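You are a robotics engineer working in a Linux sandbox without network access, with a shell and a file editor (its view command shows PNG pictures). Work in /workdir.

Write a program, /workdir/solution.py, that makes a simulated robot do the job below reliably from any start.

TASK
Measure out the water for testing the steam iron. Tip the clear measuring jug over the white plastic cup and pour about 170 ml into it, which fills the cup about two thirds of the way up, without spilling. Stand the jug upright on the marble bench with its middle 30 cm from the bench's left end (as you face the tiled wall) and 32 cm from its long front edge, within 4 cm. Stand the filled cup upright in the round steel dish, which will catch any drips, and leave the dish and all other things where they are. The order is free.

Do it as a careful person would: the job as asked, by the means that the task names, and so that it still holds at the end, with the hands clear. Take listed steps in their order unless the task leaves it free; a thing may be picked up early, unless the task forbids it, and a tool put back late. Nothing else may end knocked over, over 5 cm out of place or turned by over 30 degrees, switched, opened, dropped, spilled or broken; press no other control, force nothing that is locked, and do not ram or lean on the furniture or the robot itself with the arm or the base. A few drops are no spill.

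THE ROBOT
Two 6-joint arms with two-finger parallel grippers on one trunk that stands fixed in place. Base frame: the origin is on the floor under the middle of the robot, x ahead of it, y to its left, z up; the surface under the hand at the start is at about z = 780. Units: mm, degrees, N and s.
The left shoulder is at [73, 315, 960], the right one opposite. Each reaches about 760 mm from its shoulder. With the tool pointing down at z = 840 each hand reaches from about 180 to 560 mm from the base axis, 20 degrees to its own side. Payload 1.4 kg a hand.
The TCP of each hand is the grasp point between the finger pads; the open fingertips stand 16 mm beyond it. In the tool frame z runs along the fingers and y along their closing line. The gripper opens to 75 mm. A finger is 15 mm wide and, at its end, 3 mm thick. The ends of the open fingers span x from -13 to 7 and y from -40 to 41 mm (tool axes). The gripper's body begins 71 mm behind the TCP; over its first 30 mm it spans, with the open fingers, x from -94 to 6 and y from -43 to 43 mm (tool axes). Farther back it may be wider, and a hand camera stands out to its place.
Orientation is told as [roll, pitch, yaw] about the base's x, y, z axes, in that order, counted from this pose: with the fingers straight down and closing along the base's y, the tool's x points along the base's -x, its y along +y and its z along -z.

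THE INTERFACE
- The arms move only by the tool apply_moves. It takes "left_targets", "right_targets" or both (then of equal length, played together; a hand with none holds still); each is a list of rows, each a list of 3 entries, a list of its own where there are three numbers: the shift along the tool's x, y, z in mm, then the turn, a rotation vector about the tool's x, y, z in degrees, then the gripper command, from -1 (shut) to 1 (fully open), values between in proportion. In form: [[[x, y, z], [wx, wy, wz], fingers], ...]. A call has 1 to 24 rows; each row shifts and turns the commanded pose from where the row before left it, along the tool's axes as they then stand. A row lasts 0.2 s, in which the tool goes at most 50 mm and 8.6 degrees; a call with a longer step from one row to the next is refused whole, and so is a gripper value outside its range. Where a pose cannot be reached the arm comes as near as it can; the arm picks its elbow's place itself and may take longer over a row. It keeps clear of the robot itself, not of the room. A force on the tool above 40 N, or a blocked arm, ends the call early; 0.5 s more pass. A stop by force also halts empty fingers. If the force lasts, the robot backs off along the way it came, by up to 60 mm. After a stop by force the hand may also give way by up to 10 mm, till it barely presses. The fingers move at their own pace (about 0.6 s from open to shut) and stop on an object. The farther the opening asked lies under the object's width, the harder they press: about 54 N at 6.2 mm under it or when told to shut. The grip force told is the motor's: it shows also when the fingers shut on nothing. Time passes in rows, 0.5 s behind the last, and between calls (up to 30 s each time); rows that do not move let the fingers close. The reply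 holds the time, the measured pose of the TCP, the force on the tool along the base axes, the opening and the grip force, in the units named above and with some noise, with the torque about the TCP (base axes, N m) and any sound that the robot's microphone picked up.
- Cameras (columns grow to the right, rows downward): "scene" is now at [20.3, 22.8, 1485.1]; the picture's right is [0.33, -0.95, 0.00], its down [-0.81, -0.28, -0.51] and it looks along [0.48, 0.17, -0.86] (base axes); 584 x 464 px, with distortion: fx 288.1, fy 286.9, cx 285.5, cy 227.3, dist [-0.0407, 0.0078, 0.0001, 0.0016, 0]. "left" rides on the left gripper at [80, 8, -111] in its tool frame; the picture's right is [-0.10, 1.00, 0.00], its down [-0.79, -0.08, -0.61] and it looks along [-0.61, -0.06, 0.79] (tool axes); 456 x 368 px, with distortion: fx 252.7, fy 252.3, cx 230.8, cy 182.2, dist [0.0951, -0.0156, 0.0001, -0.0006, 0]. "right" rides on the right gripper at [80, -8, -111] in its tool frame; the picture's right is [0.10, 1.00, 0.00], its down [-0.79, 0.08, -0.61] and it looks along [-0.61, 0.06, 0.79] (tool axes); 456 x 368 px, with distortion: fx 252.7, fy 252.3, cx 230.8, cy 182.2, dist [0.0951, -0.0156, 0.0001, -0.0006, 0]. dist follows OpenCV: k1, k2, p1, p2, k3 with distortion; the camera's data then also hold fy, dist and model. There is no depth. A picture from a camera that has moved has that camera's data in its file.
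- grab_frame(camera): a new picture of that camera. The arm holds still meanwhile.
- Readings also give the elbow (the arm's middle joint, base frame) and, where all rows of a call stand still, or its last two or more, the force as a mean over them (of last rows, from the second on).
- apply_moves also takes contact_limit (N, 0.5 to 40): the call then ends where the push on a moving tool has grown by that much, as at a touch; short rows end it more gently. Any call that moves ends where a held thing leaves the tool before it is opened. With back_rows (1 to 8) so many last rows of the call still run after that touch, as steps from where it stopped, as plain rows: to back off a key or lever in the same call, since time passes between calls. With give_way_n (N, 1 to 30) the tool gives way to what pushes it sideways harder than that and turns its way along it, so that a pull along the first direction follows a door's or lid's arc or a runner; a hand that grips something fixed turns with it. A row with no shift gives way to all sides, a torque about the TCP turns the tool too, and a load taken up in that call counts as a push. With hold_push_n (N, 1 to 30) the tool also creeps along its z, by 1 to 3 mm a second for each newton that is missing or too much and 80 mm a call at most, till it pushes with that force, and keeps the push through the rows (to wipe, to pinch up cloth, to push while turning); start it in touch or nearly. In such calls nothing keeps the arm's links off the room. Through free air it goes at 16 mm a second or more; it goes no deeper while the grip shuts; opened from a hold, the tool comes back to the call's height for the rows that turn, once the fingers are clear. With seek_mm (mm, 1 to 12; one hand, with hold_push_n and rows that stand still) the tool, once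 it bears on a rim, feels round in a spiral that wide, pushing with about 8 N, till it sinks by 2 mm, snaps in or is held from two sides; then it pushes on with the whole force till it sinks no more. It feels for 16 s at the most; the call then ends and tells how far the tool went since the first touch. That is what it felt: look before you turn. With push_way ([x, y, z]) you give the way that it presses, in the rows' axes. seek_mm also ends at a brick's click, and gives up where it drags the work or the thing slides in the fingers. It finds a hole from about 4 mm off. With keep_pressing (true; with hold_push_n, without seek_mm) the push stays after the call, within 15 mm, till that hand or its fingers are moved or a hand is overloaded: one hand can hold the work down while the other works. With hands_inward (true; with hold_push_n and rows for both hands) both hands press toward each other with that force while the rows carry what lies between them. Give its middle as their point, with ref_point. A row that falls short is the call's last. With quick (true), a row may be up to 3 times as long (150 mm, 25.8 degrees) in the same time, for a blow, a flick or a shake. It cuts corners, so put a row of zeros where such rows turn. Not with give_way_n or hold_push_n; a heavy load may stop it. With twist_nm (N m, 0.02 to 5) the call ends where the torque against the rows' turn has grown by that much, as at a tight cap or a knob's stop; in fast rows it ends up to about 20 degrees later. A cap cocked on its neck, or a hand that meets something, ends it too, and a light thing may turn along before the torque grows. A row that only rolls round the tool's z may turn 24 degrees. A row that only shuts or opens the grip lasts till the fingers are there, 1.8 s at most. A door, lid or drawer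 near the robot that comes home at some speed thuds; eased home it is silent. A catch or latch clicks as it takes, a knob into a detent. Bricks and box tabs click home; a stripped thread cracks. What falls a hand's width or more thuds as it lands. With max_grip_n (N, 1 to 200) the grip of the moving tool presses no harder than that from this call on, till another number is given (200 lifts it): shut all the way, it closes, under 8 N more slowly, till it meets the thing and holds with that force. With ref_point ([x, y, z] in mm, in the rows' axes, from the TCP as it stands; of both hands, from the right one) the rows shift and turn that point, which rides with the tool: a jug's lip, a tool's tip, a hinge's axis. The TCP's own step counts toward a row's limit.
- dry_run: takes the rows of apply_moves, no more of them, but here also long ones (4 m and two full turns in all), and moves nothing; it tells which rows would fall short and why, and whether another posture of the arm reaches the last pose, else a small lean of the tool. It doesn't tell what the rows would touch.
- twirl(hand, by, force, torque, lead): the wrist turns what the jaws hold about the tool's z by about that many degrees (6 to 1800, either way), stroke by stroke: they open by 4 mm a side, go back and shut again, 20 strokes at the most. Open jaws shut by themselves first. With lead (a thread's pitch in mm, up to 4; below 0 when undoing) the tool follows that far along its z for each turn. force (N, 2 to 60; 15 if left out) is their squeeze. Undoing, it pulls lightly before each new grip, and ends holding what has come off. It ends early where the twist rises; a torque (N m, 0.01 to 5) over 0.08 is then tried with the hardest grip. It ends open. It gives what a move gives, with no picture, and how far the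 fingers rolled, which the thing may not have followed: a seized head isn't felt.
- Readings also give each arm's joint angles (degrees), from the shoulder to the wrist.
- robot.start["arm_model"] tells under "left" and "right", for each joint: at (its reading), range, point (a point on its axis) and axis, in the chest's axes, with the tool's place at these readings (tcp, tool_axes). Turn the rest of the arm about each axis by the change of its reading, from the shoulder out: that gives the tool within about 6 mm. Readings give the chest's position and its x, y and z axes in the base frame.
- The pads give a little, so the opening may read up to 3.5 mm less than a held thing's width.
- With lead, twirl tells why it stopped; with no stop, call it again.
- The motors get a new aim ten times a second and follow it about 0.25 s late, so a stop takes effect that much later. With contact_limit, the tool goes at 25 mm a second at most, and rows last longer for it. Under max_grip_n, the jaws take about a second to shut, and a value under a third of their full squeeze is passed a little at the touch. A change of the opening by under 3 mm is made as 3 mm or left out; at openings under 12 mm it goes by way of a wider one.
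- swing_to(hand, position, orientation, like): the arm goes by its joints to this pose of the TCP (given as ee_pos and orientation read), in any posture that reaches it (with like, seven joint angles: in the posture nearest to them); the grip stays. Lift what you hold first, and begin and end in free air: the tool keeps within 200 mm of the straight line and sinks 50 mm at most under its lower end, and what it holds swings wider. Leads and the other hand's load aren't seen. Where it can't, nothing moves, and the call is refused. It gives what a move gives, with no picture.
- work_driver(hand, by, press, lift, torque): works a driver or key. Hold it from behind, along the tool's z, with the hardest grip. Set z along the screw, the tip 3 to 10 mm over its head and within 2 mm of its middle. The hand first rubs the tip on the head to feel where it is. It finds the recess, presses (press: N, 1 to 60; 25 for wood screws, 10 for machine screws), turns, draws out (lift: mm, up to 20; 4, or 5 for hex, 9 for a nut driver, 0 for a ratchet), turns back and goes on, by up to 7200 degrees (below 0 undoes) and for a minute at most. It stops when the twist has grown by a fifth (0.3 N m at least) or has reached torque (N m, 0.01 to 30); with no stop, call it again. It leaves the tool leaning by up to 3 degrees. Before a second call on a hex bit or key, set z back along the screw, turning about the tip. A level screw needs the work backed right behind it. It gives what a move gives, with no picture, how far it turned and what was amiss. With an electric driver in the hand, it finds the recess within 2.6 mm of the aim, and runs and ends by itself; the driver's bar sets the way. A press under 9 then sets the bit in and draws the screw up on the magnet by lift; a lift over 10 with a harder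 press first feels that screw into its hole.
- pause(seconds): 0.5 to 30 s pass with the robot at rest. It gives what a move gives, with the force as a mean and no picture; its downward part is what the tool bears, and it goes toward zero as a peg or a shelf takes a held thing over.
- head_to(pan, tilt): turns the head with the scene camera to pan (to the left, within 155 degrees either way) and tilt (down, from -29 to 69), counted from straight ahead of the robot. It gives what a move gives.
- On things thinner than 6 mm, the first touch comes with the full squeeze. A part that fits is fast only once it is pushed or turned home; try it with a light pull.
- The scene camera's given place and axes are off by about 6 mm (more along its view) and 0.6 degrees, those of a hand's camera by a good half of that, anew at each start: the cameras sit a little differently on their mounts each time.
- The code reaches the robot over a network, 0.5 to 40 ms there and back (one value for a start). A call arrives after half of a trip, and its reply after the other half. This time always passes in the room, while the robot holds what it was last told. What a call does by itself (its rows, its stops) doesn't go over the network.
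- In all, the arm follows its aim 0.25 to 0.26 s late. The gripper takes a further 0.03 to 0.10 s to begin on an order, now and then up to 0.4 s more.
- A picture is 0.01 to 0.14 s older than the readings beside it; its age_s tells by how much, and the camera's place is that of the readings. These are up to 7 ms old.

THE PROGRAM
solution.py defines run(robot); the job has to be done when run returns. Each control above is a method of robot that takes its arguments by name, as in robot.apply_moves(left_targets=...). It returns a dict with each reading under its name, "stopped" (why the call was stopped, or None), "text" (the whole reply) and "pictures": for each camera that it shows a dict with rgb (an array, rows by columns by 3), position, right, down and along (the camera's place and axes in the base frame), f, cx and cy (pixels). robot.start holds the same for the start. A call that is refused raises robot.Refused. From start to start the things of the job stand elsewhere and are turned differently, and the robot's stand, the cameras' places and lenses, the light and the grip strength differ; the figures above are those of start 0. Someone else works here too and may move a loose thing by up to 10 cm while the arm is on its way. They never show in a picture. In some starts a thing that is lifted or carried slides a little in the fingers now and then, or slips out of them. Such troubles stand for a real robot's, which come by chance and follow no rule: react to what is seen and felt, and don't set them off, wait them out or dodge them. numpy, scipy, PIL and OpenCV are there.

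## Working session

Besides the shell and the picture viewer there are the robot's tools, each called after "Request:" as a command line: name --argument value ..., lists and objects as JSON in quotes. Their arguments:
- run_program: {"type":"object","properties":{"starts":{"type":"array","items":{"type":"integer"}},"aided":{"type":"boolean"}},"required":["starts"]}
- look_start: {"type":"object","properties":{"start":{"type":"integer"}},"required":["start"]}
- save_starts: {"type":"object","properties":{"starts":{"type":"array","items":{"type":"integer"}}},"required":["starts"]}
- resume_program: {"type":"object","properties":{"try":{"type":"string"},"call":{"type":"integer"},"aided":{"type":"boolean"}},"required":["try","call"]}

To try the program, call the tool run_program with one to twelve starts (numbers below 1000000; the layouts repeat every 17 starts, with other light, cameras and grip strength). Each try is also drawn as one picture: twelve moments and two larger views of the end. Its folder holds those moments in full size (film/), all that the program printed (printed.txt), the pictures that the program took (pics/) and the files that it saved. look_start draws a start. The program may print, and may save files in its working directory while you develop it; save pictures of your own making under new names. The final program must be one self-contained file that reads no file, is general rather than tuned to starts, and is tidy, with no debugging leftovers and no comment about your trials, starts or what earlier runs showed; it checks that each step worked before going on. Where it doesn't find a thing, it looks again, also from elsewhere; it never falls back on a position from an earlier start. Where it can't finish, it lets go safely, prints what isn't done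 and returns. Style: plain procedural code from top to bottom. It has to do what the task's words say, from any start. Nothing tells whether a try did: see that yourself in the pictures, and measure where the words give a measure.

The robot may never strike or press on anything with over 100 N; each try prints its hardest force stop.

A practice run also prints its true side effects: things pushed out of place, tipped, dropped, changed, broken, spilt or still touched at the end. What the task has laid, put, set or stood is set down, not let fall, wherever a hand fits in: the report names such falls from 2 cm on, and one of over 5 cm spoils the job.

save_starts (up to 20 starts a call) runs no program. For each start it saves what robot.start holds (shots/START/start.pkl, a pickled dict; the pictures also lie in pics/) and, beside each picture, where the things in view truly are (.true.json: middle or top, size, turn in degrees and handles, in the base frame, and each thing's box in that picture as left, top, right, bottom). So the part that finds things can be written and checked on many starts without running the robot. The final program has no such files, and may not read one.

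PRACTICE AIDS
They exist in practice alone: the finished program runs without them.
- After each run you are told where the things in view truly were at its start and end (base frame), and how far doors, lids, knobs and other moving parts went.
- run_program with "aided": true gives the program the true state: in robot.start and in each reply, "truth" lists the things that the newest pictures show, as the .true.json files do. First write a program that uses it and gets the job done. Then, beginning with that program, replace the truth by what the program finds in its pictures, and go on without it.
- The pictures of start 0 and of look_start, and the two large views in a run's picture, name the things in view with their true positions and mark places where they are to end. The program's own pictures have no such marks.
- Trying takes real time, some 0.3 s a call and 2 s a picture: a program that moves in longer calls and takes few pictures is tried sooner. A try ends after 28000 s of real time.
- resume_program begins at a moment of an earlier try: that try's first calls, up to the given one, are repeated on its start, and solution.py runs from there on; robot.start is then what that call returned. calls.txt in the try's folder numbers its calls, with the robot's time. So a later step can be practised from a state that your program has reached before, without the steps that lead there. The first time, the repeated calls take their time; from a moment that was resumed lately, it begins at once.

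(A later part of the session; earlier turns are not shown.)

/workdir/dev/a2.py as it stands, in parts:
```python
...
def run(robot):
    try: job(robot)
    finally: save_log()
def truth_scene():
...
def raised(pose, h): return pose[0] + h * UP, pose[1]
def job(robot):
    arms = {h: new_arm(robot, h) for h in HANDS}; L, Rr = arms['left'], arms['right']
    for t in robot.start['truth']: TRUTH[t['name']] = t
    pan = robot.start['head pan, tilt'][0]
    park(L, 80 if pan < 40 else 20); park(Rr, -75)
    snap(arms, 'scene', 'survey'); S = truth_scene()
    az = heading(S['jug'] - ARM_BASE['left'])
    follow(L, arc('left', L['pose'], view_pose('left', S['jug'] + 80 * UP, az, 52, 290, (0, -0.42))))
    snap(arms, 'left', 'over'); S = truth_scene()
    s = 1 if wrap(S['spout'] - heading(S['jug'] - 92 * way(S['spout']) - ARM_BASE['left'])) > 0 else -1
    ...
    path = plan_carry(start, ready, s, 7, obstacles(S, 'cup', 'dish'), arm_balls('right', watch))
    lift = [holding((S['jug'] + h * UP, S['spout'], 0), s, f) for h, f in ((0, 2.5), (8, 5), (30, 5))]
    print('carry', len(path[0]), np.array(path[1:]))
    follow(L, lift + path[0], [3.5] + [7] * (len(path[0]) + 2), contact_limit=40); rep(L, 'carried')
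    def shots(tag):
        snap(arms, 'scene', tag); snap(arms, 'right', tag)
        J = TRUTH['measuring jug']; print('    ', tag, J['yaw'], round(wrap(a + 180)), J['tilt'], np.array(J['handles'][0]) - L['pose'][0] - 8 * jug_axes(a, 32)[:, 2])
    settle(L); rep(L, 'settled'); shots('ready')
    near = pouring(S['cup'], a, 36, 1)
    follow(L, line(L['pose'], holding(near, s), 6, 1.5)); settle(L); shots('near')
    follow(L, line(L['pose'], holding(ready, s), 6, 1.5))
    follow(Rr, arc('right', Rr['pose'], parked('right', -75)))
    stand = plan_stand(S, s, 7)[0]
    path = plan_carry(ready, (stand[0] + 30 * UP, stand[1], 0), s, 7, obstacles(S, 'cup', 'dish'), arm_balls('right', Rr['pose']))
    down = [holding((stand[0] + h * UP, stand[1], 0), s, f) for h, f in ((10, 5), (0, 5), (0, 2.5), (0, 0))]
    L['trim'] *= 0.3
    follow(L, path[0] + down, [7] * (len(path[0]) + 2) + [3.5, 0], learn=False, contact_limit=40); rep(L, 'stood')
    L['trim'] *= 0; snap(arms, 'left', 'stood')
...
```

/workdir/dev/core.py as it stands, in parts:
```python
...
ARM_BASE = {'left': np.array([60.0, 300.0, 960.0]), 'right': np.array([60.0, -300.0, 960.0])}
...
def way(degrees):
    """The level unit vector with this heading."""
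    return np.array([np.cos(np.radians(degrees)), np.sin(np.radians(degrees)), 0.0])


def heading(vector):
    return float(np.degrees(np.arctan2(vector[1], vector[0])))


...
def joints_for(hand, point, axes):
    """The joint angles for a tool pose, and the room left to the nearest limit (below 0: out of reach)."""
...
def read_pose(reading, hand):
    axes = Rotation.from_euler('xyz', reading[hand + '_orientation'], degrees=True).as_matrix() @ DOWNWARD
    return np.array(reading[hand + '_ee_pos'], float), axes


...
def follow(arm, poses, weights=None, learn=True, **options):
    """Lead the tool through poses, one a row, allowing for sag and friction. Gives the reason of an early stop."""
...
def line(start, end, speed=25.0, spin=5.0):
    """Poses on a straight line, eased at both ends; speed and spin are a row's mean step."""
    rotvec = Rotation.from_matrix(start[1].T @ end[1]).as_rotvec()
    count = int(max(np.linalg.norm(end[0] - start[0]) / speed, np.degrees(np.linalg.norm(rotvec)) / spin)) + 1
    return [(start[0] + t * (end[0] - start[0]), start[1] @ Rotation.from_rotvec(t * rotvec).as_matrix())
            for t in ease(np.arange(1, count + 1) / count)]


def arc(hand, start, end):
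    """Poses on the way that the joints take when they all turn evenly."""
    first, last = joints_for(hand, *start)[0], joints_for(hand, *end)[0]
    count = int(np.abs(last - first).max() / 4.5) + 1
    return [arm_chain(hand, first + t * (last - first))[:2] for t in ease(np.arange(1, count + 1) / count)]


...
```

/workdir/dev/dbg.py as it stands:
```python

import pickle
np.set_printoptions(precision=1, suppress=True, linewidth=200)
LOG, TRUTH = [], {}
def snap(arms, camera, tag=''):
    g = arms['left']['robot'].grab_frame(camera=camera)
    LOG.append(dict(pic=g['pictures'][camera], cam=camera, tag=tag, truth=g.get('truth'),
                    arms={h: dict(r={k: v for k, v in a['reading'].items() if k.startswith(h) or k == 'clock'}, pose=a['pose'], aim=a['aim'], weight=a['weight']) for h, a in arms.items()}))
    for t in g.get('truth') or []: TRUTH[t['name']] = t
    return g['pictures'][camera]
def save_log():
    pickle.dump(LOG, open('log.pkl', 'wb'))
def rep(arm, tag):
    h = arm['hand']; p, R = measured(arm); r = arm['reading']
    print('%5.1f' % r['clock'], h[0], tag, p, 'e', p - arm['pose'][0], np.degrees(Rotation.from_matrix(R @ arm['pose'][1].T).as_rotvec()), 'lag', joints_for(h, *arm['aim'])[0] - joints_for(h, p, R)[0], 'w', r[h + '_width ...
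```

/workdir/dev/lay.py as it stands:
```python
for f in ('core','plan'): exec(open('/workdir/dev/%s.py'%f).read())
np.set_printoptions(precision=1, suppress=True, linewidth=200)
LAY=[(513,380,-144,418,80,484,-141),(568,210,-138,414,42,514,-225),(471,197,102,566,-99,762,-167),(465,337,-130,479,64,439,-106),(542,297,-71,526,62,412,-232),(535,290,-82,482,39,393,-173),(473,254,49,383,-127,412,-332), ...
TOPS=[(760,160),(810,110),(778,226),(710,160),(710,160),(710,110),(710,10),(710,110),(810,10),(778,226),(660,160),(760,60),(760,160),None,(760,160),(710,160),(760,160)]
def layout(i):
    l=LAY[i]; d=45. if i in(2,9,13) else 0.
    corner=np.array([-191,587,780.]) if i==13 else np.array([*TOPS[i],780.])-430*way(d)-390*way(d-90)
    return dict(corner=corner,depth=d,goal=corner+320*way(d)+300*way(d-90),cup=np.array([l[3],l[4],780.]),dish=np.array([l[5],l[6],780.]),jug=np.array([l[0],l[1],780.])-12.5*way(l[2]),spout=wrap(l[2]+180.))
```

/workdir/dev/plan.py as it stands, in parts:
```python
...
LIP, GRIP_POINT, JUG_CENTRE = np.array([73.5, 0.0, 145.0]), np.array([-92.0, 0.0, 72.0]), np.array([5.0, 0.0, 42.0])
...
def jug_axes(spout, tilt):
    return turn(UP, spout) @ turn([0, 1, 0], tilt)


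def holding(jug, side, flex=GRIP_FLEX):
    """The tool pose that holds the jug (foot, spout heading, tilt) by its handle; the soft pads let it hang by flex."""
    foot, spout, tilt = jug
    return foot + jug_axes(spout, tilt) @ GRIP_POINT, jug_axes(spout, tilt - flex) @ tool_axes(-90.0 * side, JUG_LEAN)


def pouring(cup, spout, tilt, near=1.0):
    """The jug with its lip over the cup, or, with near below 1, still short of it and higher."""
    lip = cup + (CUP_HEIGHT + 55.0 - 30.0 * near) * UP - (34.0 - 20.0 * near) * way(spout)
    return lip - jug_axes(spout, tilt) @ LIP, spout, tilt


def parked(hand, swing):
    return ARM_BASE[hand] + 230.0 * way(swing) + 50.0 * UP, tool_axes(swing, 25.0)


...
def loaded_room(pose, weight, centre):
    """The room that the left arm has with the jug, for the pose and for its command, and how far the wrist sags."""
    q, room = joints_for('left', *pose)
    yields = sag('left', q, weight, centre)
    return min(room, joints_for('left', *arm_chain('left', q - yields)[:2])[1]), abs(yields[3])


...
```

Request:
run_program --starts '[22]' --aided true

```text
start 22: the program ran to its end; ended at 161 s after 76 calls; force stops 0; side effects: none; picture: runs/033_start22/film.png
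truly, at the start (base frame, mm): measuring jug middle [535.0, 290.0, 852.0], turned -82.0 degrees; plastic cup middle [482.0, 39.0, 830.0], turned 11.0 degrees; marble bench top top [710.0, 110.0, 780.0], turned -90.0 degrees; screw dish top [393.0, -173.0, 794.0], turned -89.0 degrees; steel parts dish middle [393.0, -173.0, 801.0], turned -89.0 degrees
truly, at the end (base frame, mm): measuring jug middle [604.0, 194.0, 852.0], turned -158.0 degrees; plastic cup middle [390.0, -170.0, 844.0], turned 35.0 degrees; marble bench top top [710.0, 110.0, 780.0], turned -90.0 degrees
truly, parts that move: large fibre router front antenna turns from 4 (shut) to 95 (open) degrees: 4.4 at the start, 4.4 to 4.4 on the way, 4.4 at the end
 33.7 l grip [547.  211.9 852.8] e [1.1 0.9 0.8] [ 1.3  0.  -0.9] lag [ 0.4 -0.   0.3  0.2  0.6 -1.6] w 9.8 
carry 17 [ 33.9  27.5 135.  -70.   30. ]
 66.7 l carried [276.9  -4.7 947.2] e [ 3.   5.4 -7.3] [1.  1.1 1.6] lag [-0.  -2.2 -2.3 -7.1 -1.4  2.2] w 9.8 
 69.2 l settled [273.5 -10.1 954.6] e [-0.4 -0.   0.1] [ 0.   0.4 -0. ] lag [ 0.2 -2.  -2.2 -7.7 -1.3  2.1] w 9.8 
     ready -164.0 -167 31 [ -3.    1.1 -11.3]
     near -163.0 -167 37 [ -3.4   0.8 -13. ]
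107.5 l stood [528.1 170.9 866.7] e [ 9.2 -0.4 14.7] [-0.4 -3.9 -0.8] lag [-0.2  0.8  0.8  0.9  0.9 -0.9] w 9.6 
108.8 l opened [529.1 171.5 867.3] e [10.2  0.2 15.3] [-0.3 -4.1 -0.8] lag [-0.2  0.8  0.9  1.   0.8 -1. ] w 37.6 
jug off [ 9.6 -2.2  0. ] 2.491477012331586
     open cup-tcp [ 5.6 -0.6 -6. ] tilt 0 w 74.9 0.0 None
     shut cup-tcp [ 5.9 -5.1 -6.2] tilt 0 w 67.4 9.1 None
     lifted cup-tcp [ 5.2 -4.7 -7.9] tilt 2 w 67.4 9.6 None
     over dish cup-tcp [ 5.8  2.3 -0.6] tilt 2 w 67.4 9.2 None
     down cup-tcp [6.2 2.4 0.2] tilt 2 w 67.4 9.5 None
     let go cup-tcp [ 7.   4.6 -3.5] tilt 0 w 75.0 0.0 None
cup in dish [-3.  3.  0.] [794.0, 894.0] 0
```

View /workdir/runs/033_start22/film.png

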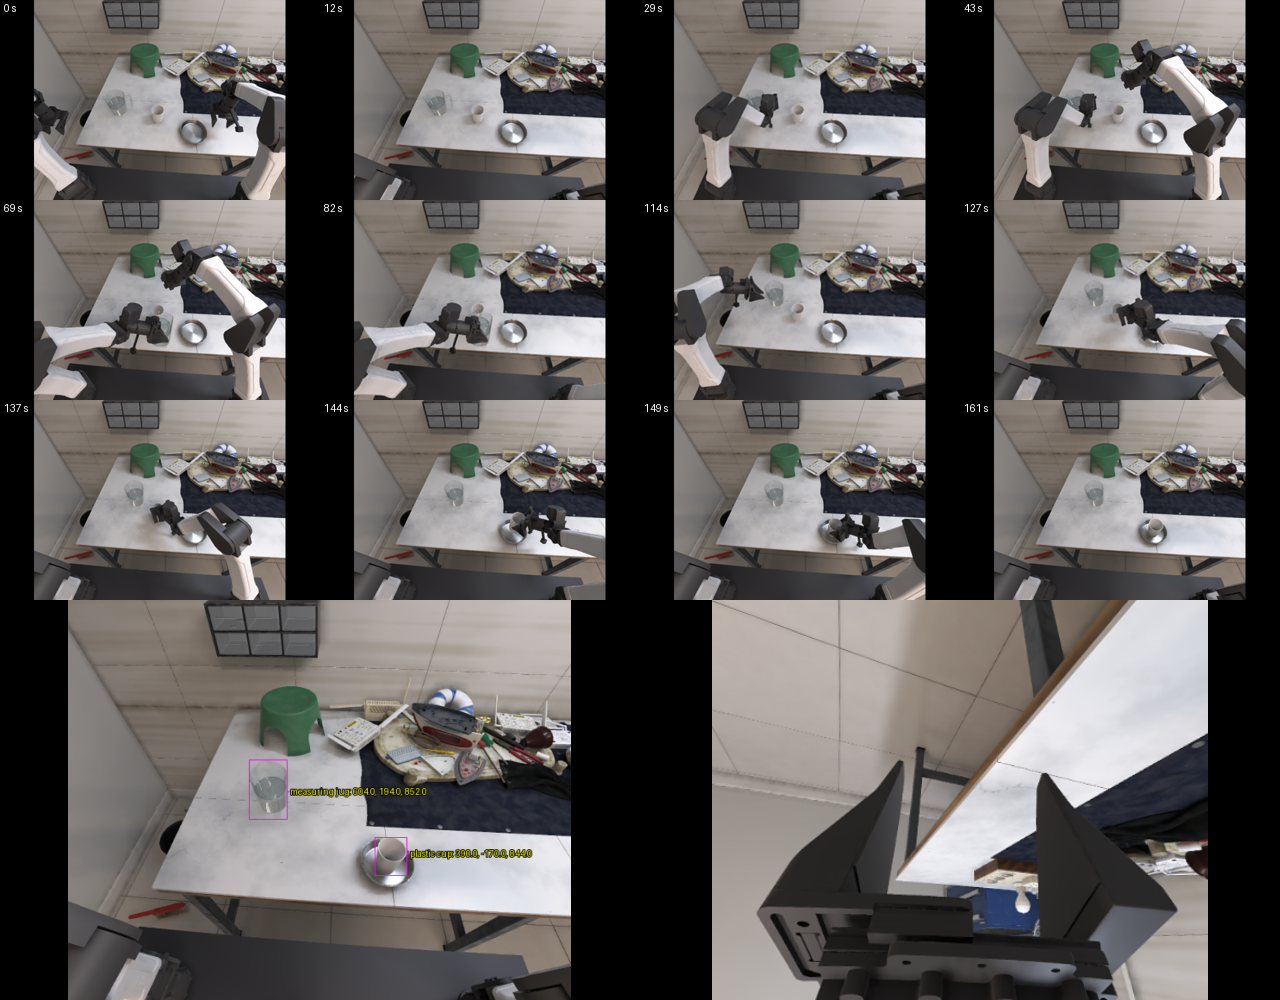

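```bash
cd /workdir; cat >> dev/dbg.py <<'E'
import builtins
def print(*a, **k):
    with open('dbg.txt', 'a') as f: builtins.print(*a, file=f, **k)
E
cat dev/core.py dev/plan.py dev/dbg.py dev/a2.py > solution.py
```

```text
(no output)
```

Request:
run_program --starts '[17,18,19,20,21,23,24,25]' --aided true

```text
start 17: the program ran to its end; ended at 174 s after 79 calls; force stops 0; side effects: none; picture: runs/034_start17/film.png
truly, at the start (base frame, mm): measuring jug middle [513.0, 380.0, 852.0], turned -144.0 degrees; plastic cup middle [418.0, 80.0, 830.0], turned -14.0 degrees; marble bench top top [760.0, 160.0, 780.0], turned -90.0 degrees; screw dish top [484.0, -141.0, 794.0], turned 176.0 degrees; steel parts dish middle [484.0, -141.0, 801.0], turned 176.0 degrees
truly, at the end (base frame, mm): measuring jug middle [646.0, 240.0, 852.0], turned -54.0 degrees; plastic cup middle [486.0, -141.0, 844.0], turned -39.0 degrees; marble bench top top [760.0, 160.0, 780.0], turned -90.0 degrees; screw dish top [484.0, -141.0, 794.0], turned 176.0 degrees
truly, parts that move: large fibre router front antenna turns from 4 (shut) to 95 (open) degrees: 4.4 at the start, 4.4 to 4.4 on the way, 4.4 at the end

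start 18: the program ran to its end; ended at 35 s after 20 calls; force stops 0; side effects: none; picture: runs/034_start18/film.png
truly, at the start (base frame, mm): measuring jug middle [568.0, 210.0, 852.0], turned -138.0 degrees; plastic cup middle [414.0, 42.0, 830.0], turned 167.0 degrees; marble bench top top [810.0, 110.0, 780.0], turned -90.0 degrees; screw dish top [514.0, -225.0, 794.0], turned -90.0 degrees; steel parts dish middle [514.0, -225.0, 801.0], turned -90.0 degrees
truly, at the end (base frame, mm): measuring jug middle [593.0, 194.0, 852.0], turned -123.0 degrees; plastic cup middle [414.0, 42.0, 830.0], turned 167.0 degrees; marble bench top top [810.0, 110.0, 780.0], turned -90.0 degrees; screw dish top [514.0, -225.0, 794.0], turned -90.0 degrees; steel parts dish middle [514.0, -225.0, 801.0], turned -90.0 degrees

start 19: the program ran to its end; ended at 160 s after 82 calls; force stops 0; side effects: none; picture: runs/034_start19/film.png
truly, at the start (base frame, mm): measuring jug middle [471.0, 197.0, 852.0], turned 102.0 degrees; plastic cup middle [566.0, -99.0, 830.0], turned 93.0 degrees; marble bench top top [778.0, 226.0, 780.0], turned -45.0 degrees; screw dish top [762.0, -167.0, 794.0], turned -18.0 degrees; steel parts dish middle [762.0, -167.0, 801.0], turned -18.0 degrees
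truly, at the end (base frame, mm): measuring jug middle [610.0, 228.0, 852.0], turned 38.0 degrees; plastic cup middle [764.0, -167.0, 844.0], turned 83.0 degrees; marble bench top top [778.0, 226.0, 780.0], turned -45.0 degrees; screw dish top [762.0, -167.0, 794.0], turned -18.0 degrees
truly, parts that move: large fibre router front antenna turns from 4 (shut) to 95 (open) degrees: 4.4 at the start, 4.4 to 4.4 on the way, 4.4 at the end

start 20: the program ran to its end; ended at 32 s after 18 calls; force stops 0; side effects: none; picture: runs/034_start20/film.png
truly, at the start (base frame, mm): measuring jug middle [465.0, 337.0, 852.0], turned -130.0 degrees; plastic cup middle [479.0, 64.0, 830.0], turned 81.0 degrees; marble bench top top [710.0, 160.0, 780.0], turned -90.0 degrees; screw dish top [439.0, -106.0, 794.0], turned 5.0 degrees; steel parts dish middle [439.0, -106.0, 801.0], turned 5.0 degrees
truly, at the end (base frame, mm): measuring jug middle [487.0, 327.0, 852.0], turned -110.0 degrees; plastic cup middle [479.0, 64.0, 830.0], turned 81.0 degrees; marble bench top top [710.0, 160.0, 780.0], turned -90.0 degrees; screw dish top [439.0, -106.0, 794.0], turned 5.0 degrees; steel parts dish middle [439.0, -106.0, 801.0], turned 5.0 degrees

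start 21: the program ran to its end; ended at 168 s after 78 calls; force stops 0; side effects: none; picture: runs/034_start21/film.png
truly, at the start (base frame, mm): measuring jug middle [542.0, 297.0, 852.0], turned -71.0 degrees; plastic cup middle [526.0, 62.0, 830.0], turned -68.0 degrees; marble bench top top [710.0, 160.0, 780.0], turned -90.0 degrees; screw dish top [412.0, -232.0, 794.0], turned -121.0 degrees; steel parts dish middle [412.0, -232.0, 801.0], turned -121.0 degrees; iron heel cover middle [842.0, -393.0, 813.0], turned -112.0 degrees
truly, at the end (base frame, mm): measuring jug middle [591.0, 250.0, 852.0], turned -154.0 degrees; plastic cup middle [414.0, -227.0, 844.0], turned -53.0 degrees; marble bench top top [710.0, 160.0, 780.0], turned -90.0 degrees
truly, parts that move: large fibre router front antenna turns from 4 (shut) to 95 (open) degrees: 4.4 at the start, 4.4 to 4.4 on the way, 4.4 at the end; bit case lid turns from 0 (shut) to 165 (open) degrees: -0 at the start, -0 to -0 on the way, -0 at the end

start 23: the program ran to its end; ended at 145 s after 70 calls; force stops 0; side effects: none; picture: runs/034_start23/film.png
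truly, at the start (base frame, mm): measuring jug middle [473.0, 254.0, 852.0], turned 49.0 degrees; plastic cup middle [383.0, -127.0, 830.0], turned -160.0 degrees; marble bench top top [710.0, 10.0, 780.0], turned -90.0 degrees; screw dish top [412.0, -332.0, 794.0], turned -83.0 degrees; steel parts dish middle [412.0, -332.0, 801.0], turned -83.0 degrees
truly, at the end (base frame, mm): measuring jug middle [602.0, 106.0, 852.0], turned 33.0 degrees; plastic cup middle [414.0, -331.0, 844.0], turned 167.0 degrees; marble bench top top [710.0, 10.0, 780.0], turned -90.0 degrees; screw dish top [412.0, -332.0, 794.0], turned -83.0 degrees; steel parts dish middle [412.0, -332.0, 801.0], turned -83.0 degrees
truly, parts that move: large fibre router front antenna turns from 4 (shut) to 95 (open) degrees: 4.4 at the start, 4.4 to 4.4 on the way, 4.4 at the end

start 24: the program ran to its end; ended at 159 s after 74 calls; force stops 0; side effects: none; picture: runs/034_start24/film.png
truly, at the start (base frame, mm): measuring jug middle [514.0, 200.0, 852.0], turned -80.0 degrees; plastic cup middle [469.0, 2.0, 830.0], turned 72.0 degrees; marble bench top top [710.0, 110.0, 780.0], turned -90.0 degrees; screw dish top [442.0, -240.0, 794.0], turned 147.0 degrees; steel parts dish middle [442.0, -240.0, 801.0], turned 147.0 degrees
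truly, at the end (base frame, mm): measuring jug middle [600.0, 198.0, 852.0], turned -94.0 degrees; plastic cup middle [449.0, -236.0, 844.0], turned 84.0 degrees; marble bench top top [710.0, 110.0, 780.0], turned -90.0 degrees; screw dish top [442.0, -240.0, 794.0], turned 147.0 degrees
truly, parts that move: large fibre router front antenna turns from 4 (shut) to 95 (open) degrees: 4.4 at the start, 4.4 to 4.4 on the way, 4.4 at the end; bit case lid turns from 0 (shut) to 165 (open) degrees: -0 at the start, -0 to -0 on the way, -0 at the end

start 25: the program ran to its end; ended at 155 s after 76 calls; force stops 0; side effects: none; picture: runs/034_start25/film.png
truly, at the start (base frame, mm): measuring jug middle [527.0, 253.0, 852.0], turned 99.0 degrees; plastic cup middle [451.0, -69.0, 830.0], turned -98.0 degrees; marble bench top top [810.0, 10.0, 780.0], turned -90.0 degrees; screw dish top [444.0, -238.0, 794.0], turned -10.0 degrees; steel parts dish middle [444.0, -238.0, 801.0], turned -10.0 degrees
truly, at the end (base frame, mm): measuring jug middle [704.0, 104.0, 852.0], turned 63.0 degrees; plastic cup middle [442.0, -244.0, 844.0], turned -90.0 degrees; marble bench top top [810.0, 10.0, 780.0], turned -90.0 degrees
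truly, parts that move: large fibre router front antenna turns from 4 (shut) to 95 (open) degrees: 4.4 at the start, 4.4 to 4.4 on the way, 4.4 at the end
```

```bash
cd /workdir; for d in runs/034_*; do echo == $d; grep -E "grip|settled|carried|ready|stood|jug off|open|shut|lifted|over dish|in dish" $d/dbg.txt | grep -v opened | cut -c1-150; done; python dev/mont.py 034_start18 left "over,pre,gripped" 5 0.7; cp /tmp/m.png /tmp/m1.png;  python dev/mont.py 034_start20 left "over,pre,gripped" 5 0.7; python -c "
import cv2,numpy as np; cv2.imwrite('/tmp/m.png',np.vstack([cv2.imread('/tmp/m1.png'),cv2.imread('/tmp/m.png')]))"
```

```text
== runs/034_start17
 37.6 l grip [450.9 333.6 853.7] e [2.1 0.  1.7] [ 0.5 -0.7 -0. ] lag [-0.   0.3 -0.3 -0.5  0.9  0.4] w 9.8 
 73.8 l carried [208.4  29.8 948. ] e [-1.6 -0.5 -6.5] [0.8 1.5 0.6] lag [ 0.4 -2.3 -2.8 -7.8 -1.   2.8] w 9.8 
 74.9 l settled [208.7  30.8 954.2] e [-1.3  0.5 -0.3] [0.2 0.2 0.2] lag [ 0.4 -1.6 -2.8 -8.5 -1.1  2.6] w 9.8 
     ready -159.0 -167 25 [ 7.9 -6.3 -4.3]
119.5 l stood [692.8 175.  846.2] e [-0.4 -0.6 -5.8] [-0.1  0.3 -0.1] lag [ 0.1 -0.7 -0.1 -0.4  0.1  0.4] w 9.8 
jug off [-8.6 -5.9  0. ] 5.844000375080668
     open cup-tcp [ 3.7  0.2 -4.1] tilt 0 w 74.5 0.0 None
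     shut cup-tcp [ 3.6  0.1 -4. ] tilt 1 w 68.0 11.2 None
     lifted cup-tcp [ 2.9 -0.4 -3.1] tilt 1 w 68.0 10.9 None
     over dish cup-tcp [ 4.   1.  -0.8] tilt 1 w 68.0 11.3 None
cup in dish [2. 0. 0.] [794.0, 894.0] 0
== runs/034_start18
 35.3 l grip [509.6 158.5 848.9] e [ 0.9  0.8 -3.1] [0.6 0.7 1. ] lag [ 0.1  0.3 -0.3  0.4  0.3 -0.2] w 0.0 
== runs/034_start19
 35.6 l grip [458.  272.1 855.7] e [ 3.8 -1.9  3.7] [-1.7 -1.5  0.1] lag [-0.   0.2 -0.2  2.  -0.7  1.6] w 9.9 
 63.1 l carried [707.3  59.3 936.9] e [ -5.2   2.6 -17.6] [ 1.2  2.3 -0.8] lag [-0.  -3.2 -3.3 -7.1 -1.5 -2.3] w 9.9 
 64.9 l settled [701.5  65.6 914.4] e [0. 0. 0.] [0. 0. 0.] lag [ 0.  -3.1 -2.  -5.7 -1.3 -1.8] w 9.5 stopped in row 3 (left hand): the arm was blocke
     ready 39.0 47 29 [ 5.4  0.5 -5.2]
 96.7 l stood [673.8 280.4 854.4] e [-22.2   6.4   2.4] [ 0.6  4.2 -3.1] lag [ -1.2   1.6  -0.1 -11.1   2.7  -5.5] w 9.9 
jug off [-31.7  12.2   0. ] -8.308427847995063
     open cup-tcp [ 3.2  0.2 -5.5] tilt 0 w 75.0 0.1 None
     shut cup-tcp [ 4.   0.5 -4.8] tilt 0 w 68.7 12.2 None
     lifted cup-tcp [ 3.3  1.6 -4.8] tilt 1 w 68.7 12.5 None
     over dish cup-tcp [ 4.2 -0.2 -6.9] tilt 0 w 68.7 12.2 None
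cup in dish [2. 0. 0.] [794.0, 894.0] 0
== runs/034_start20
 31.9 l grip [415.8 279.2 850.7] e [ 2.2  3.4 -1.3] [0.6 0.1 0.9] lag [ 0.1 -0.2 -0.   0.4  0.3 -0.2] w 0.0 
== runs/034_start21
 36.0 l grip [568.4 221.3 852. ] e [ 0.7 -0.6  0. ] [-0.4  0.2 -0.5] lag [ 0.3  0.1  0.1  0.1  0.8 -0. ] w 9.5 
 69.1 l carried [322.9   0.5 948.2] e [ 0.3  4.4 -6.3] [1.  1.9 0.9] lag [ 0.  -2.4 -2.1 -7.8 -1.2  2.2] w 9.7 
 71.4 l settled [322.4  -3.3 953. ] e [-0.2  0.6 -1.5] [0.5 0.3 0.2] lag [-0.  -2.4 -2.  -8.3 -1.6  2.1] w 9.7 
     ready -160.0 -162 27 [-2.6  5.6 -5.3]
108.3 l stood [519.8 213.4 850. ] e [-2.1 -0.6 -2. ] [0.9 0.2 0.4] lag [ 0.3  0.4 -0.7 -0.6 -1.2 -0.1] w 9.5 
jug off [-2.9  3.3  0. ] 1.2900812053712798
     open cup-tcp [ 8.9  2.6 -3.7] tilt 0 w 75.0 0.0 None
     shut cup-tcp [ 9.2  4.9 -3.8] tilt 0 w 67.5 8.9 None
     lifted cup-tcp [ 9.1  4.9 -5.2] tilt 1 w 67.5 8.6 None
     over dish cup-tcp [ 8.8  3.1 -2.2] tilt 1 w 67.5 7.8 None
cup in dish [2. 5. 0.] [794.0, 894.0] 0
== runs/034_start23
 31.1 l grip [525.  314.4 850.8] e [-0.3  1.2 -1.2] [ 0.5 -0.2 -0.2] lag [-0.2  0.  -0.3  0.   0.  -0.8] w 9.6 
 62.1 l carried [597.8 -98.  942.4] e [  2.6   2.6 -12.1] [ 1.4 -0.   0.8] lag [-0.1 -3.7 -2.2 -4.5 -3.1 -3.1] w 9.9 
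 64.3 l settled [ 594.1 -101.8  954. ] e [-1.1 -1.2 -0.5] [ 0.1 -0.2 -0.5] lag [-0.  -3.8 -2.  -4.7 -2.8 -2.9] w 9.6 
     ready 6.0 7 23 [-1.   8.1 -9.3]
 94.0 l stood [669.7 146.7 851.3] e [-1.  -2.2 -0.7] [-0.6 -0.4 -1. ] lag [-0.  -0.5  0.   0.6  0.9 -0.2] w 9.6 
jug off [-4.1  3.8  0. ] -1.6768631703370716
     open cup-tcp [ 4.5 -0.7 -5.7] tilt 0 w 75.0 0.0 None
     shut cup-tcp [ 4.4  2.4 -6.1] tilt 0 w 68.8 11.0 None
     lifted cup-tcp [ 4.6  3.1 -6.1] tilt 1 w 68.8 11.0 None
     over dish cup-tcp [ 4.   1.1 -6.5] tilt 0 w 68.8 10.4 None
cup in dish [2. 1. 0.] [794.0, 894.0] 0
== runs/034_start24
 35.1 l grip [529.8 119.3 853.5] e [ 2.  -1.7  1.5] [-0.8 -0.6 -0. ] lag [0.7 0.4 0.  0.6 0.7 0.4] w 9.6 
 66.6 l carried [263.2 -26.9 946.1] e [ 5.4  4.3 -8.4] [1.3 1.3 1.6] lag [-0.  -2.5 -2.2 -7.3 -1.1  2.3] w 9.6 
 68.9 l settled [257.4 -30.8 953.4] e [-0.4  0.4 -1.1] [0.3 0.2 0.2] lag [ 0.  -2.1 -2.2 -7.6 -1.3  2.2] w 9.6 
     ready -168.0 -171 28 [ 5.1  7.5 -5.3]
106.2 l stood [593.1 115.6 854.8] e [1.3 1.2 2.8] [-0.2 -0.9  0.6] lag [-0.   0.  -0.3  0.6 -0.7  0.1] w 9.6 
jug off [-0.1  4.8  0. ] 1.4914770123315861
     open cup-tcp [ 9.8  2.3 -5.3] tilt 0 w 74.9 0.0 None
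     shut cup-tcp [10.1  4.7 -5.5] tilt 0 w 67.9 11.3 None
     lifted cup-tcp [ 9.8  5.1 -6.8] tilt 2 w 67.9 12.1 None
     over dish cup-tcp [10.   0.8 -5.5] tilt 1 w 67.9 11.7 None
cup in dish [7. 4. 0.] [794.0, 894.0] 0
== runs/034_start25
 34.4 l grip [516.6 331.4 853.1] e [ 1.4 -0.6  1.1] [-0.2 -0.3 -0.1] lag [-0.3  0.1 -0.2  0.5 -0.5  0.3] w 9.7 
 64.9 l carried [653.2 -10.  942.2] e [ -2.7  -2.3 -12.3] [ 1.   0.7 -0.3] lag [-0.1 -3.5 -2.4 -4.5 -3.3 -2.6] w 9.7 
 67.6 l settled [651.9   1.5 913.8] e [0. 0. 0.] [0. 0. 0.] lag [ 0.  -2.9 -1.8 -3.8 -2.3 -1.9] w 9.7 stopped in row 3 (left hand): the arm was blocke
     ready 12.0 17 21 [  3.2   3.7 -14.6]
100.7 l stood [734.2 174.5 864.3] e [ 1.5 -5.  12.3] [-1.  -2.2 -0.7] lag [ 0.2  0.4 -1.2  2.2  0.5  0.4] w 9.7 
jug off [ 1.1 -1.3  0. ] -4.645975363738671
     open cup-tcp [ 4.6 -0.9 -5.3] tilt 0 w 74.5 0.0 None
     shut cup-tcp [ 4.2 -3.2 -5.7] tilt 1 w 68.0 11.3 None
     lifted cup-tcp [-1.9 -2.8 -9.4] tilt 8 w 68.0 12.4 None
     over dish cup-tcp [-1.3  0.9 -6.9] tilt 6 w 68.0 12.0 None
cup in dish [-2. -6.  0.] [794.0, 894.0] 0
/workdir/runs/034_start18/log.pkl 6 5
/workdir/runs/034_start20/log.pkl 6 5
```

View /tmp/m.png

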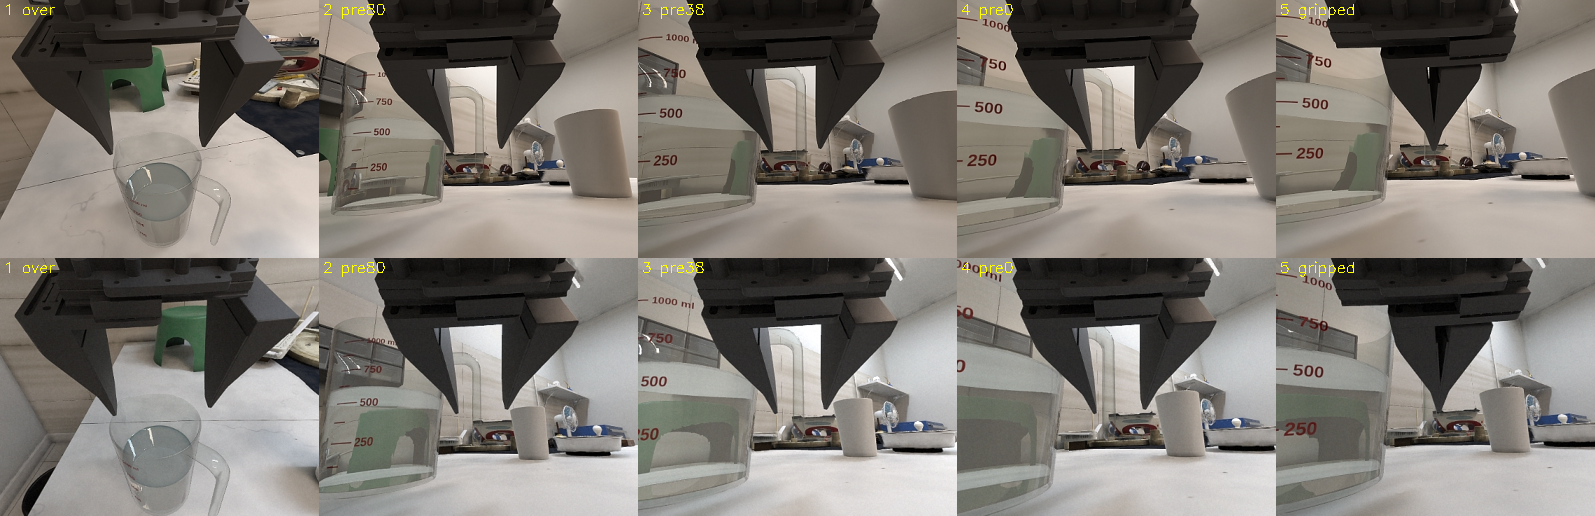

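```bash
cd /workdir; cat runs/034_start19/dbg.txt | cut -c1-220 | head -8;  cat runs/034_start25/dbg.txt | cut -c1-220 | head -8; grep -n -i "block" runs/034_start{19,25}/calls.txt | cut -c1-300; sed -n 24,32p runs/034_start25/calls.txt | cut -c1-200; python - <<'E'
import pickle,numpy as np
for s in (18,20):
    L=pickle.load(open('/workdir/runs/034_start%d/log.pkl'%s,'rb'))
    for e in L: print(s,e['tag'],e['arms']['left']['r']['clock'],[(t['centre'],t['yaw']) for t in e['truth'] if 'jug' in t['name']])
E
```

```text
 35.6 l grip [458.  272.1 855.7] e [ 3.8 -1.9  3.7] [-1.7 -1.5  0.1] lag [-0.   0.2 -0.2  2.  -0.7  1.6] w 9.9 
carry 12 [42.  19.1 30.   0.  30. ]
 63.1 l carried [707.3  59.3 936.9] e [ -5.2   2.6 -17.6] [ 1.2  2.3 -0.8] lag [-0.  -3.2 -3.3 -7.1 -1.5 -2.3] w 9.9 
 64.9 l settled [701.5  65.6 914.4] e [0. 0. 0.] [0. 0. 0.] lag [ 0.  -3.1 -2.  -5.7 -1.3 -1.8] w 9.5 stopped in row 3 (left hand): the arm was blocked;
     ready 39.0 47 29 [ 5.4  0.5 -5.2]
     near 39.0 47 35 [ 4.5 -1.2 -4.1]
 96.7 l stood [673.8 280.4 854.4] e [-22.2   6.4   2.4] [ 0.6  4.2 -3.1] lag [ -1.2   1.6  -0.1 -11.1   2.7  -5.5] w 9.9 
 98.5 l opened [671.2 294.5 834.6] e [-24.8  20.5 -17.4] [5.  5.8 0.1] lag [ -1.3   1.4  -1.3 -12.4  -2.5  -8.3] w 37.7 
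 34.4 l grip [516.6 331.4 853.1] e [ 1.4 -0.6  1.1] [-0.2 -0.3 -0.1] lag [-0.3  0.1 -0.2  0.5 -0.5  0.3] w 9.7 
carry 14 [44.5 16.2 30.   0.  30. ]
 64.9 l carried [653.2 -10.  942.2] e [ -2.7  -2.3 -12.3] [ 1.   0.7 -0.3] lag [-0.1 -3.5 -2.4 -4.5 -3.3 -2.6] w 9.7 
 67.6 l settled [651.9   1.5 913.8] e [0. 0. 0.] [0. 0. 0.] lag [ 0.  -2.9 -1.8 -3.8 -2.3 -1.9] w 9.7 stopped in row 3 (left hand): the arm was blocked;
     ready 12.0 17 21 [  3.2   3.7 -14.6]
     near 12.0 17 30 [  3.3   4.5 -17. ]
100.7 l stood [734.2 174.5 864.3] e [ 1.5 -5.  12.3] [-1.  -2.2 -0.7] lag [ 0.2  0.4 -1.2  2.2  0.5  0.4] w 9.7 
102.5 l opened [729.4 176.4 852.8] e [-3.3 -3.1  0.8] [-0.2  0.1 -0.6] lag [ 0.2  0.2 -1.3  0.1  0.2 -0.1] w 37.8 
24 64.9 s apply_moves
25 66.0 s apply_moves
26 67.6 s apply_moves
27 67.7 s grab_frame
28 67.7 s grab_frame
29 70.0 s apply_moves
30 71.2 s apply_moves
31 72.5 s apply_moves
32 73.6 s apply_moves
18 survey 6.3 [([568.0, 210.0, 852.0], -138.0)]
18 over 17.4 [([568.0, 210.0, 852.0], -138.0)]
18 pre80 25.8 [([568.0, 210.0, 852.0], -138.0)]
18 pre38 27.8 [([568.0, 210.0, 852.0], -138.0)]
18 pre0 33.5 [([593.0, 194.0, 853.0], -123.0)]
18 gripped 35.3 [([593.0, 194.0, 852.0], -123.0)]
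20 survey 6.0 [([465.0, 337.0, 852.0], -130.0)]
20 over 16.6 [([465.0, 337.0, 852.0], -130.0)]
20 pre80 23.3 [([465.0, 337.0, 852.0], -130.0)]
20 pre38 25.3 [([465.0, 337.0, 852.0], -130.0)]
20 pre0 30.0 [([481.0, 330.0, 852.0], -118.0)]
20 gripped 31.9 [([487.0, 327.0, 852.0], -110.0)]
```

```bash
cd /workdir
python - <<'E'
s=open('dev/a2.py').read()
s=s.replace("def job(robot):\n","""class Spy:
    def __init__(s, r): s.r = r; s.start = r.start; s.calls = []
    def __getattr__(s, n): return getattr(s.r, n)
    def apply_moves(s, **k):
        o = s.r.apply_moves(**k); o2 = {a: b for a, b in o.items() if a not in ('pictures', 'truth')}
        CALLS.append(dict(args=k, out=o2)); return o
CALLS = []
_send = send
def send(arm, aims, **o):
    n = len(CALLS); r = _send(arm, aims, **o)
    CALLS[-1].update(hand=arm['hand'], aim=arm['aim'], weight=arm['weight'])
    return r
def job(robot):
    robot = Spy(robot)
""").replace("finally: save_log()","finally: save_log(); pickle.dump(CALLS, open('calls.pkl', 'wb'))")
s=s.replace("    near = pouring(","    return\n    near = pouring(")
open('dev/a3.py','w').write(s)
E
cat dev/core.py dev/plan.py dev/dbg.py dev/a3.py > solution.py
```

```text
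(no output)
```

Request:
run_program --starts '[25,19]' --aided true

```text
start 25: the program ran to its end; ended at 71 s after 31 calls; force stops 0; side effects: water jug is still touched; picture: runs/035_start25/film.png
truly, at the start (base frame, mm): measuring jug middle [527.0, 253.0, 852.0], turned 99.0 degrees; plastic cup middle [451.0, -69.0, 830.0], turned -98.0 degrees; marble bench top top [810.0, 10.0, 780.0], turned -90.0 degrees; screw dish top [444.0, -238.0, 794.0], turned -10.0 degrees; steel parts dish middle [444.0, -238.0, 801.0], turned -10.0 degrees
truly, at the end (base frame, mm): measuring jug middle [581.0, -19.0, 911.0], turned 14.0 degrees; plastic cup middle [451.0, -69.0, 830.0], turned -98.0 degrees; screw dish top [444.0, -238.0, 794.0], turned -10.0 degrees; steel parts dish middle [444.0, -238.0, 801.0], turned -10.0 degrees; large fibre router front antenna middle [1014.0, -129.0, 838.0], turned to 4.4 degrees (shut 4.0, open 95.0)
truly, parts that move: large fibre router front antenna turns from 4 (shut) to 95 (open) degrees: 4.4 at the start, 4.4 to 4.4 on the way, 4.4 at the end

start 19: the program ran to its end; ended at 67 s after 30 calls; force stops 0; side effects: water jug is still touched; picture: runs/035_start19/film.png
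truly, at the start (base frame, mm): measuring jug middle [471.0, 197.0, 852.0], turned 102.0 degrees; plastic cup middle [566.0, -99.0, 830.0], turned 93.0 degrees; marble bench top top [778.0, 226.0, 780.0], turned -45.0 degrees; screw dish top [762.0, -167.0, 794.0], turned -18.0 degrees; steel parts dish middle [762.0, -167.0, 801.0], turned -18.0 degrees
truly, at the end (base frame, mm): measuring jug middle [665.0, 8.0, 907.0], turned 42.0 degrees; plastic cup middle [566.0, -99.0, 830.0], turned 93.0 degrees; marble bench top top [778.0, 226.0, 780.0], turned -45.0 degrees; screw dish top [762.0, -167.0, 794.0], turned -18.0 degrees; steel parts dish middle [762.0, -167.0, 801.0], turned -18.0 degrees; large fibre router front antenna middle [1020.0, 272.0, 838.0], turned to 4.4 degrees (shut 4.0, open 95.0)
truly, parts that move: large fibre router front antenna turns from 4 (shut) to 95 (open) degrees: 4.4 at the start, 4.4 to 4.4 on the way, 4.4 at the end
```

```bash
cd /workdir; cat > /tmp/t.py <<'E'
exec(open('/workdir/dev/lay.py').read()); import pickle
for s in (25,19):
    C=pickle.load(open('/workdir/runs/035_start%d/calls.pkl'%s,'rb'))
    for c in C[-4:]:
        if 'hand' not in c or c['hand']!='left': continue
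        o=c['out']; p,R=read_pose(o,'left'); qa,room=joints_for('left',*c['aim'])
        print(s,'aim',c['aim'][0],qa,'room %.0f'%room,'meas',p,np.array(o['left_joint angles']),'d %.0f'%np.linalg.norm(p-c['aim'][0]),'ang %.1f'%np.degrees(Rotation.from_matrix(R.T@c['aim'][1]).magnitude()),'F',o['left_contact_force'],o['left_torque'])
        if o['stopped']: print(o['text'][:700])
E
python /tmp/t.py
```

```text
25 aim [ 655.3  -21.4 1014.9] [-20.2  50.5  58.1  -2.1 -44.7  41.9] room 19 meas [652.1 -10.9 940.3] [ 20.2  54.1   0.   60.6   1.9  48.5 -44.5] d 75 ang 9.2 F [-10.7, 3.1, -9.6] [0.12, -0.8, 0.12]
25 aim [ 656.7  -18.7 1025. ] [-19.8  50.   57.8  -2.6 -45.2  41.3] room 19 meas [654.5 -10.8 954.1] [ 20.   53.4   0.   60.2   1.2  47.8 -43.9] d 71 ang 8.6 F [9.9, -2.5, -7.0] [0.16, -0.63, -0.02]
25 aim [ 657.7  -16.5 1025.3] [-19.6  49.9  57.9  -2.6 -45.2  41.1] room 19 meas [654.3  -8.3 952.6] [ 19.8  53.4   0.   60.4   1.3  47.8 -43.6] d 73 ang 8.9 F [-7.2, 1.8, -9.8] [0.12, -0.77, 0.02]
25 aim [ 658.   -15.9 1025.3] [-19.5  49.9  57.9  -2.6 -45.2  41.1] room 19 meas [655.   -8.4 954.9] [ 19.8  53.3   0.   60.2   1.4  47.8 -43.6] d 71 ang 8.7 F [4.3, -1.9, -9.0] [0.14, -0.75, 0.02]
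19 aim [ 721.5   47.4 1030.5] [-18.6  50.9  58.8 -11.9 -17.2  29.7] room 20 meas [707.4  57.4 939.1] [ 18.7  54.1   0.   61.8  -4.6  74.4 -32. ] d 93 ang 13.2 F [12.0, -3.5, -7.2] [0.46, -0.3, -0.01]
19 aim [ 723.3   47.5 1041.9] [-18.6  50.6  58.5 -13.1 -16.9  29.3] room 19 meas [710.5  56.3 944.6] [ 18.7  54.2   0.   61.6  -6.1  74.6 -31.4] d 99 ang 13.5 F [-8.3, 2.8, -8.4] [0.34, -0.44, -0.01]
19 aim [ 723.7   48.3 1049.1] [-18.6  50.2  58.2 -13.2 -16.6  29.3] room 19 meas [712.9  58.8 949.9] [ 18.5  54.2   0.   60.7  -5.5  74.8 -31.4] d 100 ang 13.9 F [-13.7, 4.7, -9.7] [0.42, -0.55, 0.06]
19 aim [ 723.5   48.7 1052.5] [-18.6  49.9  58.4 -13.7 -16.5  29.3] room 19 meas [713.9  56.8 953.1] [ 18.7  54.2   0.   60.6  -6.   74.9 -31.4] d 100 ang 13.7 F [-11.4, 4.6, -9.7] [0.34, -0.53, -0.03]
```

```bash
cd /workdir; python - <<'E'
s=open('dev/a3.py').read()
s=s.replace("    return\n    near = pouring(","""    rng = np.random.default_rng(1); base = L['pose']; out = way(heading(base[0] - ARM_BASE['left']))
    CALLS.clear(); Rr['aim']; follow(Rr, arc('right', Rr['pose'], parked('right', -75)))
    for i in range(30):
        off = rng.uniform(-45, 25) if s > 0 else rng.uniform(-35, 10)
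        r = rng.uniform(380, 690); az = rng.uniform(-15, 5); tilt = rng.uniform(0, 25)
        grip = ARM_BASE['left'] + r * way(az); grip[2] = 1040
        sp = az + off + 90 * s
        pose = holding((grip - jug_axes(sp, tilt) @ GRIP_POINT, sp, tilt), s)
        if loaded_room(pose, 7, L['centre'])[0] < 10: continue
        follow(L, line(L['pose'], pose, 20, 3))
        for k in range(3):
            d = rng.normal(size=3) * 4
            follow(L, line(L['pose'], (pose[0] + d, pose[1]), 8, 3))
    return
    near = pouring(""")
open('dev/a3.py','w').write(s)
E
cat dev/core.py dev/plan.py dev/dbg.py dev/a3.py > solution.py
```

```text
(no output)
```

Request:
run_program --starts '[25,19,17]' --aided true

```text
start 25: the program ran to its end; ended at 307 s after 142 calls; force stops 0; side effects: spilled 14 ml or g; something was spilt; picture: runs/036_start25/film.png
truly, at the start (base frame, mm): measuring jug middle [527.0, 253.0, 852.0], turned 99.0 degrees; plastic cup middle [451.0, -69.0, 830.0], turned -98.0 degrees; marble bench top top [810.0, 10.0, 780.0], turned -90.0 degrees; screw dish top [444.0, -238.0, 794.0], turned -10.0 degrees; steel parts dish middle [444.0, -238.0, 801.0], turned -10.0 degrees
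truly, at the end (base frame, mm): measuring jug middle [416.0, 309.0, 852.0], turned 93.0 degrees; plastic cup middle [451.0, -69.0, 830.0], turned -98.0 degrees; marble bench top top [810.0, 10.0, 780.0], turned -90.0 degrees; screw dish top [444.0, -238.0, 794.0], turned -10.0 degrees
truly, parts that move: large fibre router front antenna turns from 4 (shut) to 95 (open) degrees: 4.4 at the start, 4.4 to 4.4 on the way, 4.4 at the end

start 19: the program ran to its end; ended at 279 s after 142 calls; force stops 0; side effects: water jug is still touched; picture: runs/036_start19/film.png
truly, at the start (base frame, mm): measuring jug middle [471.0, 197.0, 852.0], turned 102.0 degrees; plastic cup middle [566.0, -99.0, 830.0], turned 93.0 degrees; marble bench top top [778.0, 226.0, 780.0], turned -45.0 degrees; screw dish top [762.0, -167.0, 794.0], turned -18.0 degrees; steel parts dish middle [762.0, -167.0, 801.0], turned -18.0 degrees
truly, at the end (base frame, mm): measuring jug middle [673.0, 266.0, 941.0], turned 94.0 degrees; plastic cup middle [566.0, -99.0, 830.0], turned 93.0 degrees; marble bench top top [778.0, 226.0, 780.0], turned -45.0 degrees; screw dish top [762.0, -167.0, 794.0], turned -18.0 degrees; low green stool middle [950.0, 503.0, 870.0], turned -70.0 degrees; large fibre router front antenna middle [1020.0, 272.0, 838.0], turned to 4.4 degrees (shut 4.0, open 95.0)
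truly, parts that move: large fibre router front antenna turns from 4 (shut) to 95 (open) degrees: 4.4 at the start, 4.4 to 4.4 on the way, 4.4 at the end; bottom middle small parts cabinet drawer slides from 0 (shut) to 125 (open) mm: 0 at the start, 0 to 0 on the way, 0 at the end

start 17: the program ran to its end; ended at 317 s after 144 calls; force stops 0; side effects: water jug is still touched; something was spilt; picture: runs/036_start17/film.png
truly, at the start (base frame, mm): measuring jug middle [513.0, 380.0, 852.0], turned -144.0 degrees; plastic cup middle [418.0, 80.0, 830.0], turned -14.0 degrees; marble bench top top [760.0, 160.0, 780.0], turned -90.0 degrees; screw dish top [484.0, -141.0, 794.0], turned 176.0 degrees; steel parts dish middle [484.0, -141.0, 801.0], turned 176.0 degrees
truly, at the end (base frame, mm): measuring jug middle [648.0, 398.0, 953.0], turned -69.0 degrees; plastic cup middle [429.0, 83.0, 830.0], turned -33.0 degrees; marble bench top top [760.0, 160.0, 780.0], turned -90.0 degrees; screw dish top [484.0, -141.0, 794.0], turned 176.0 degrees; low green stool middle [1077.0, 234.0, 870.0], turned -115.0 degrees; large fibre router front antenna middle [964.0, 21.0, 838.0], turned to 4.4 degrees (shut 4.0, open 95.0)
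truly, parts that move: large fibre router front antenna turns from 4 (shut) to 95 (open) degrees: 4.4 at the start, 4.4 to 4.4 on the way, 4.4 at the end
```

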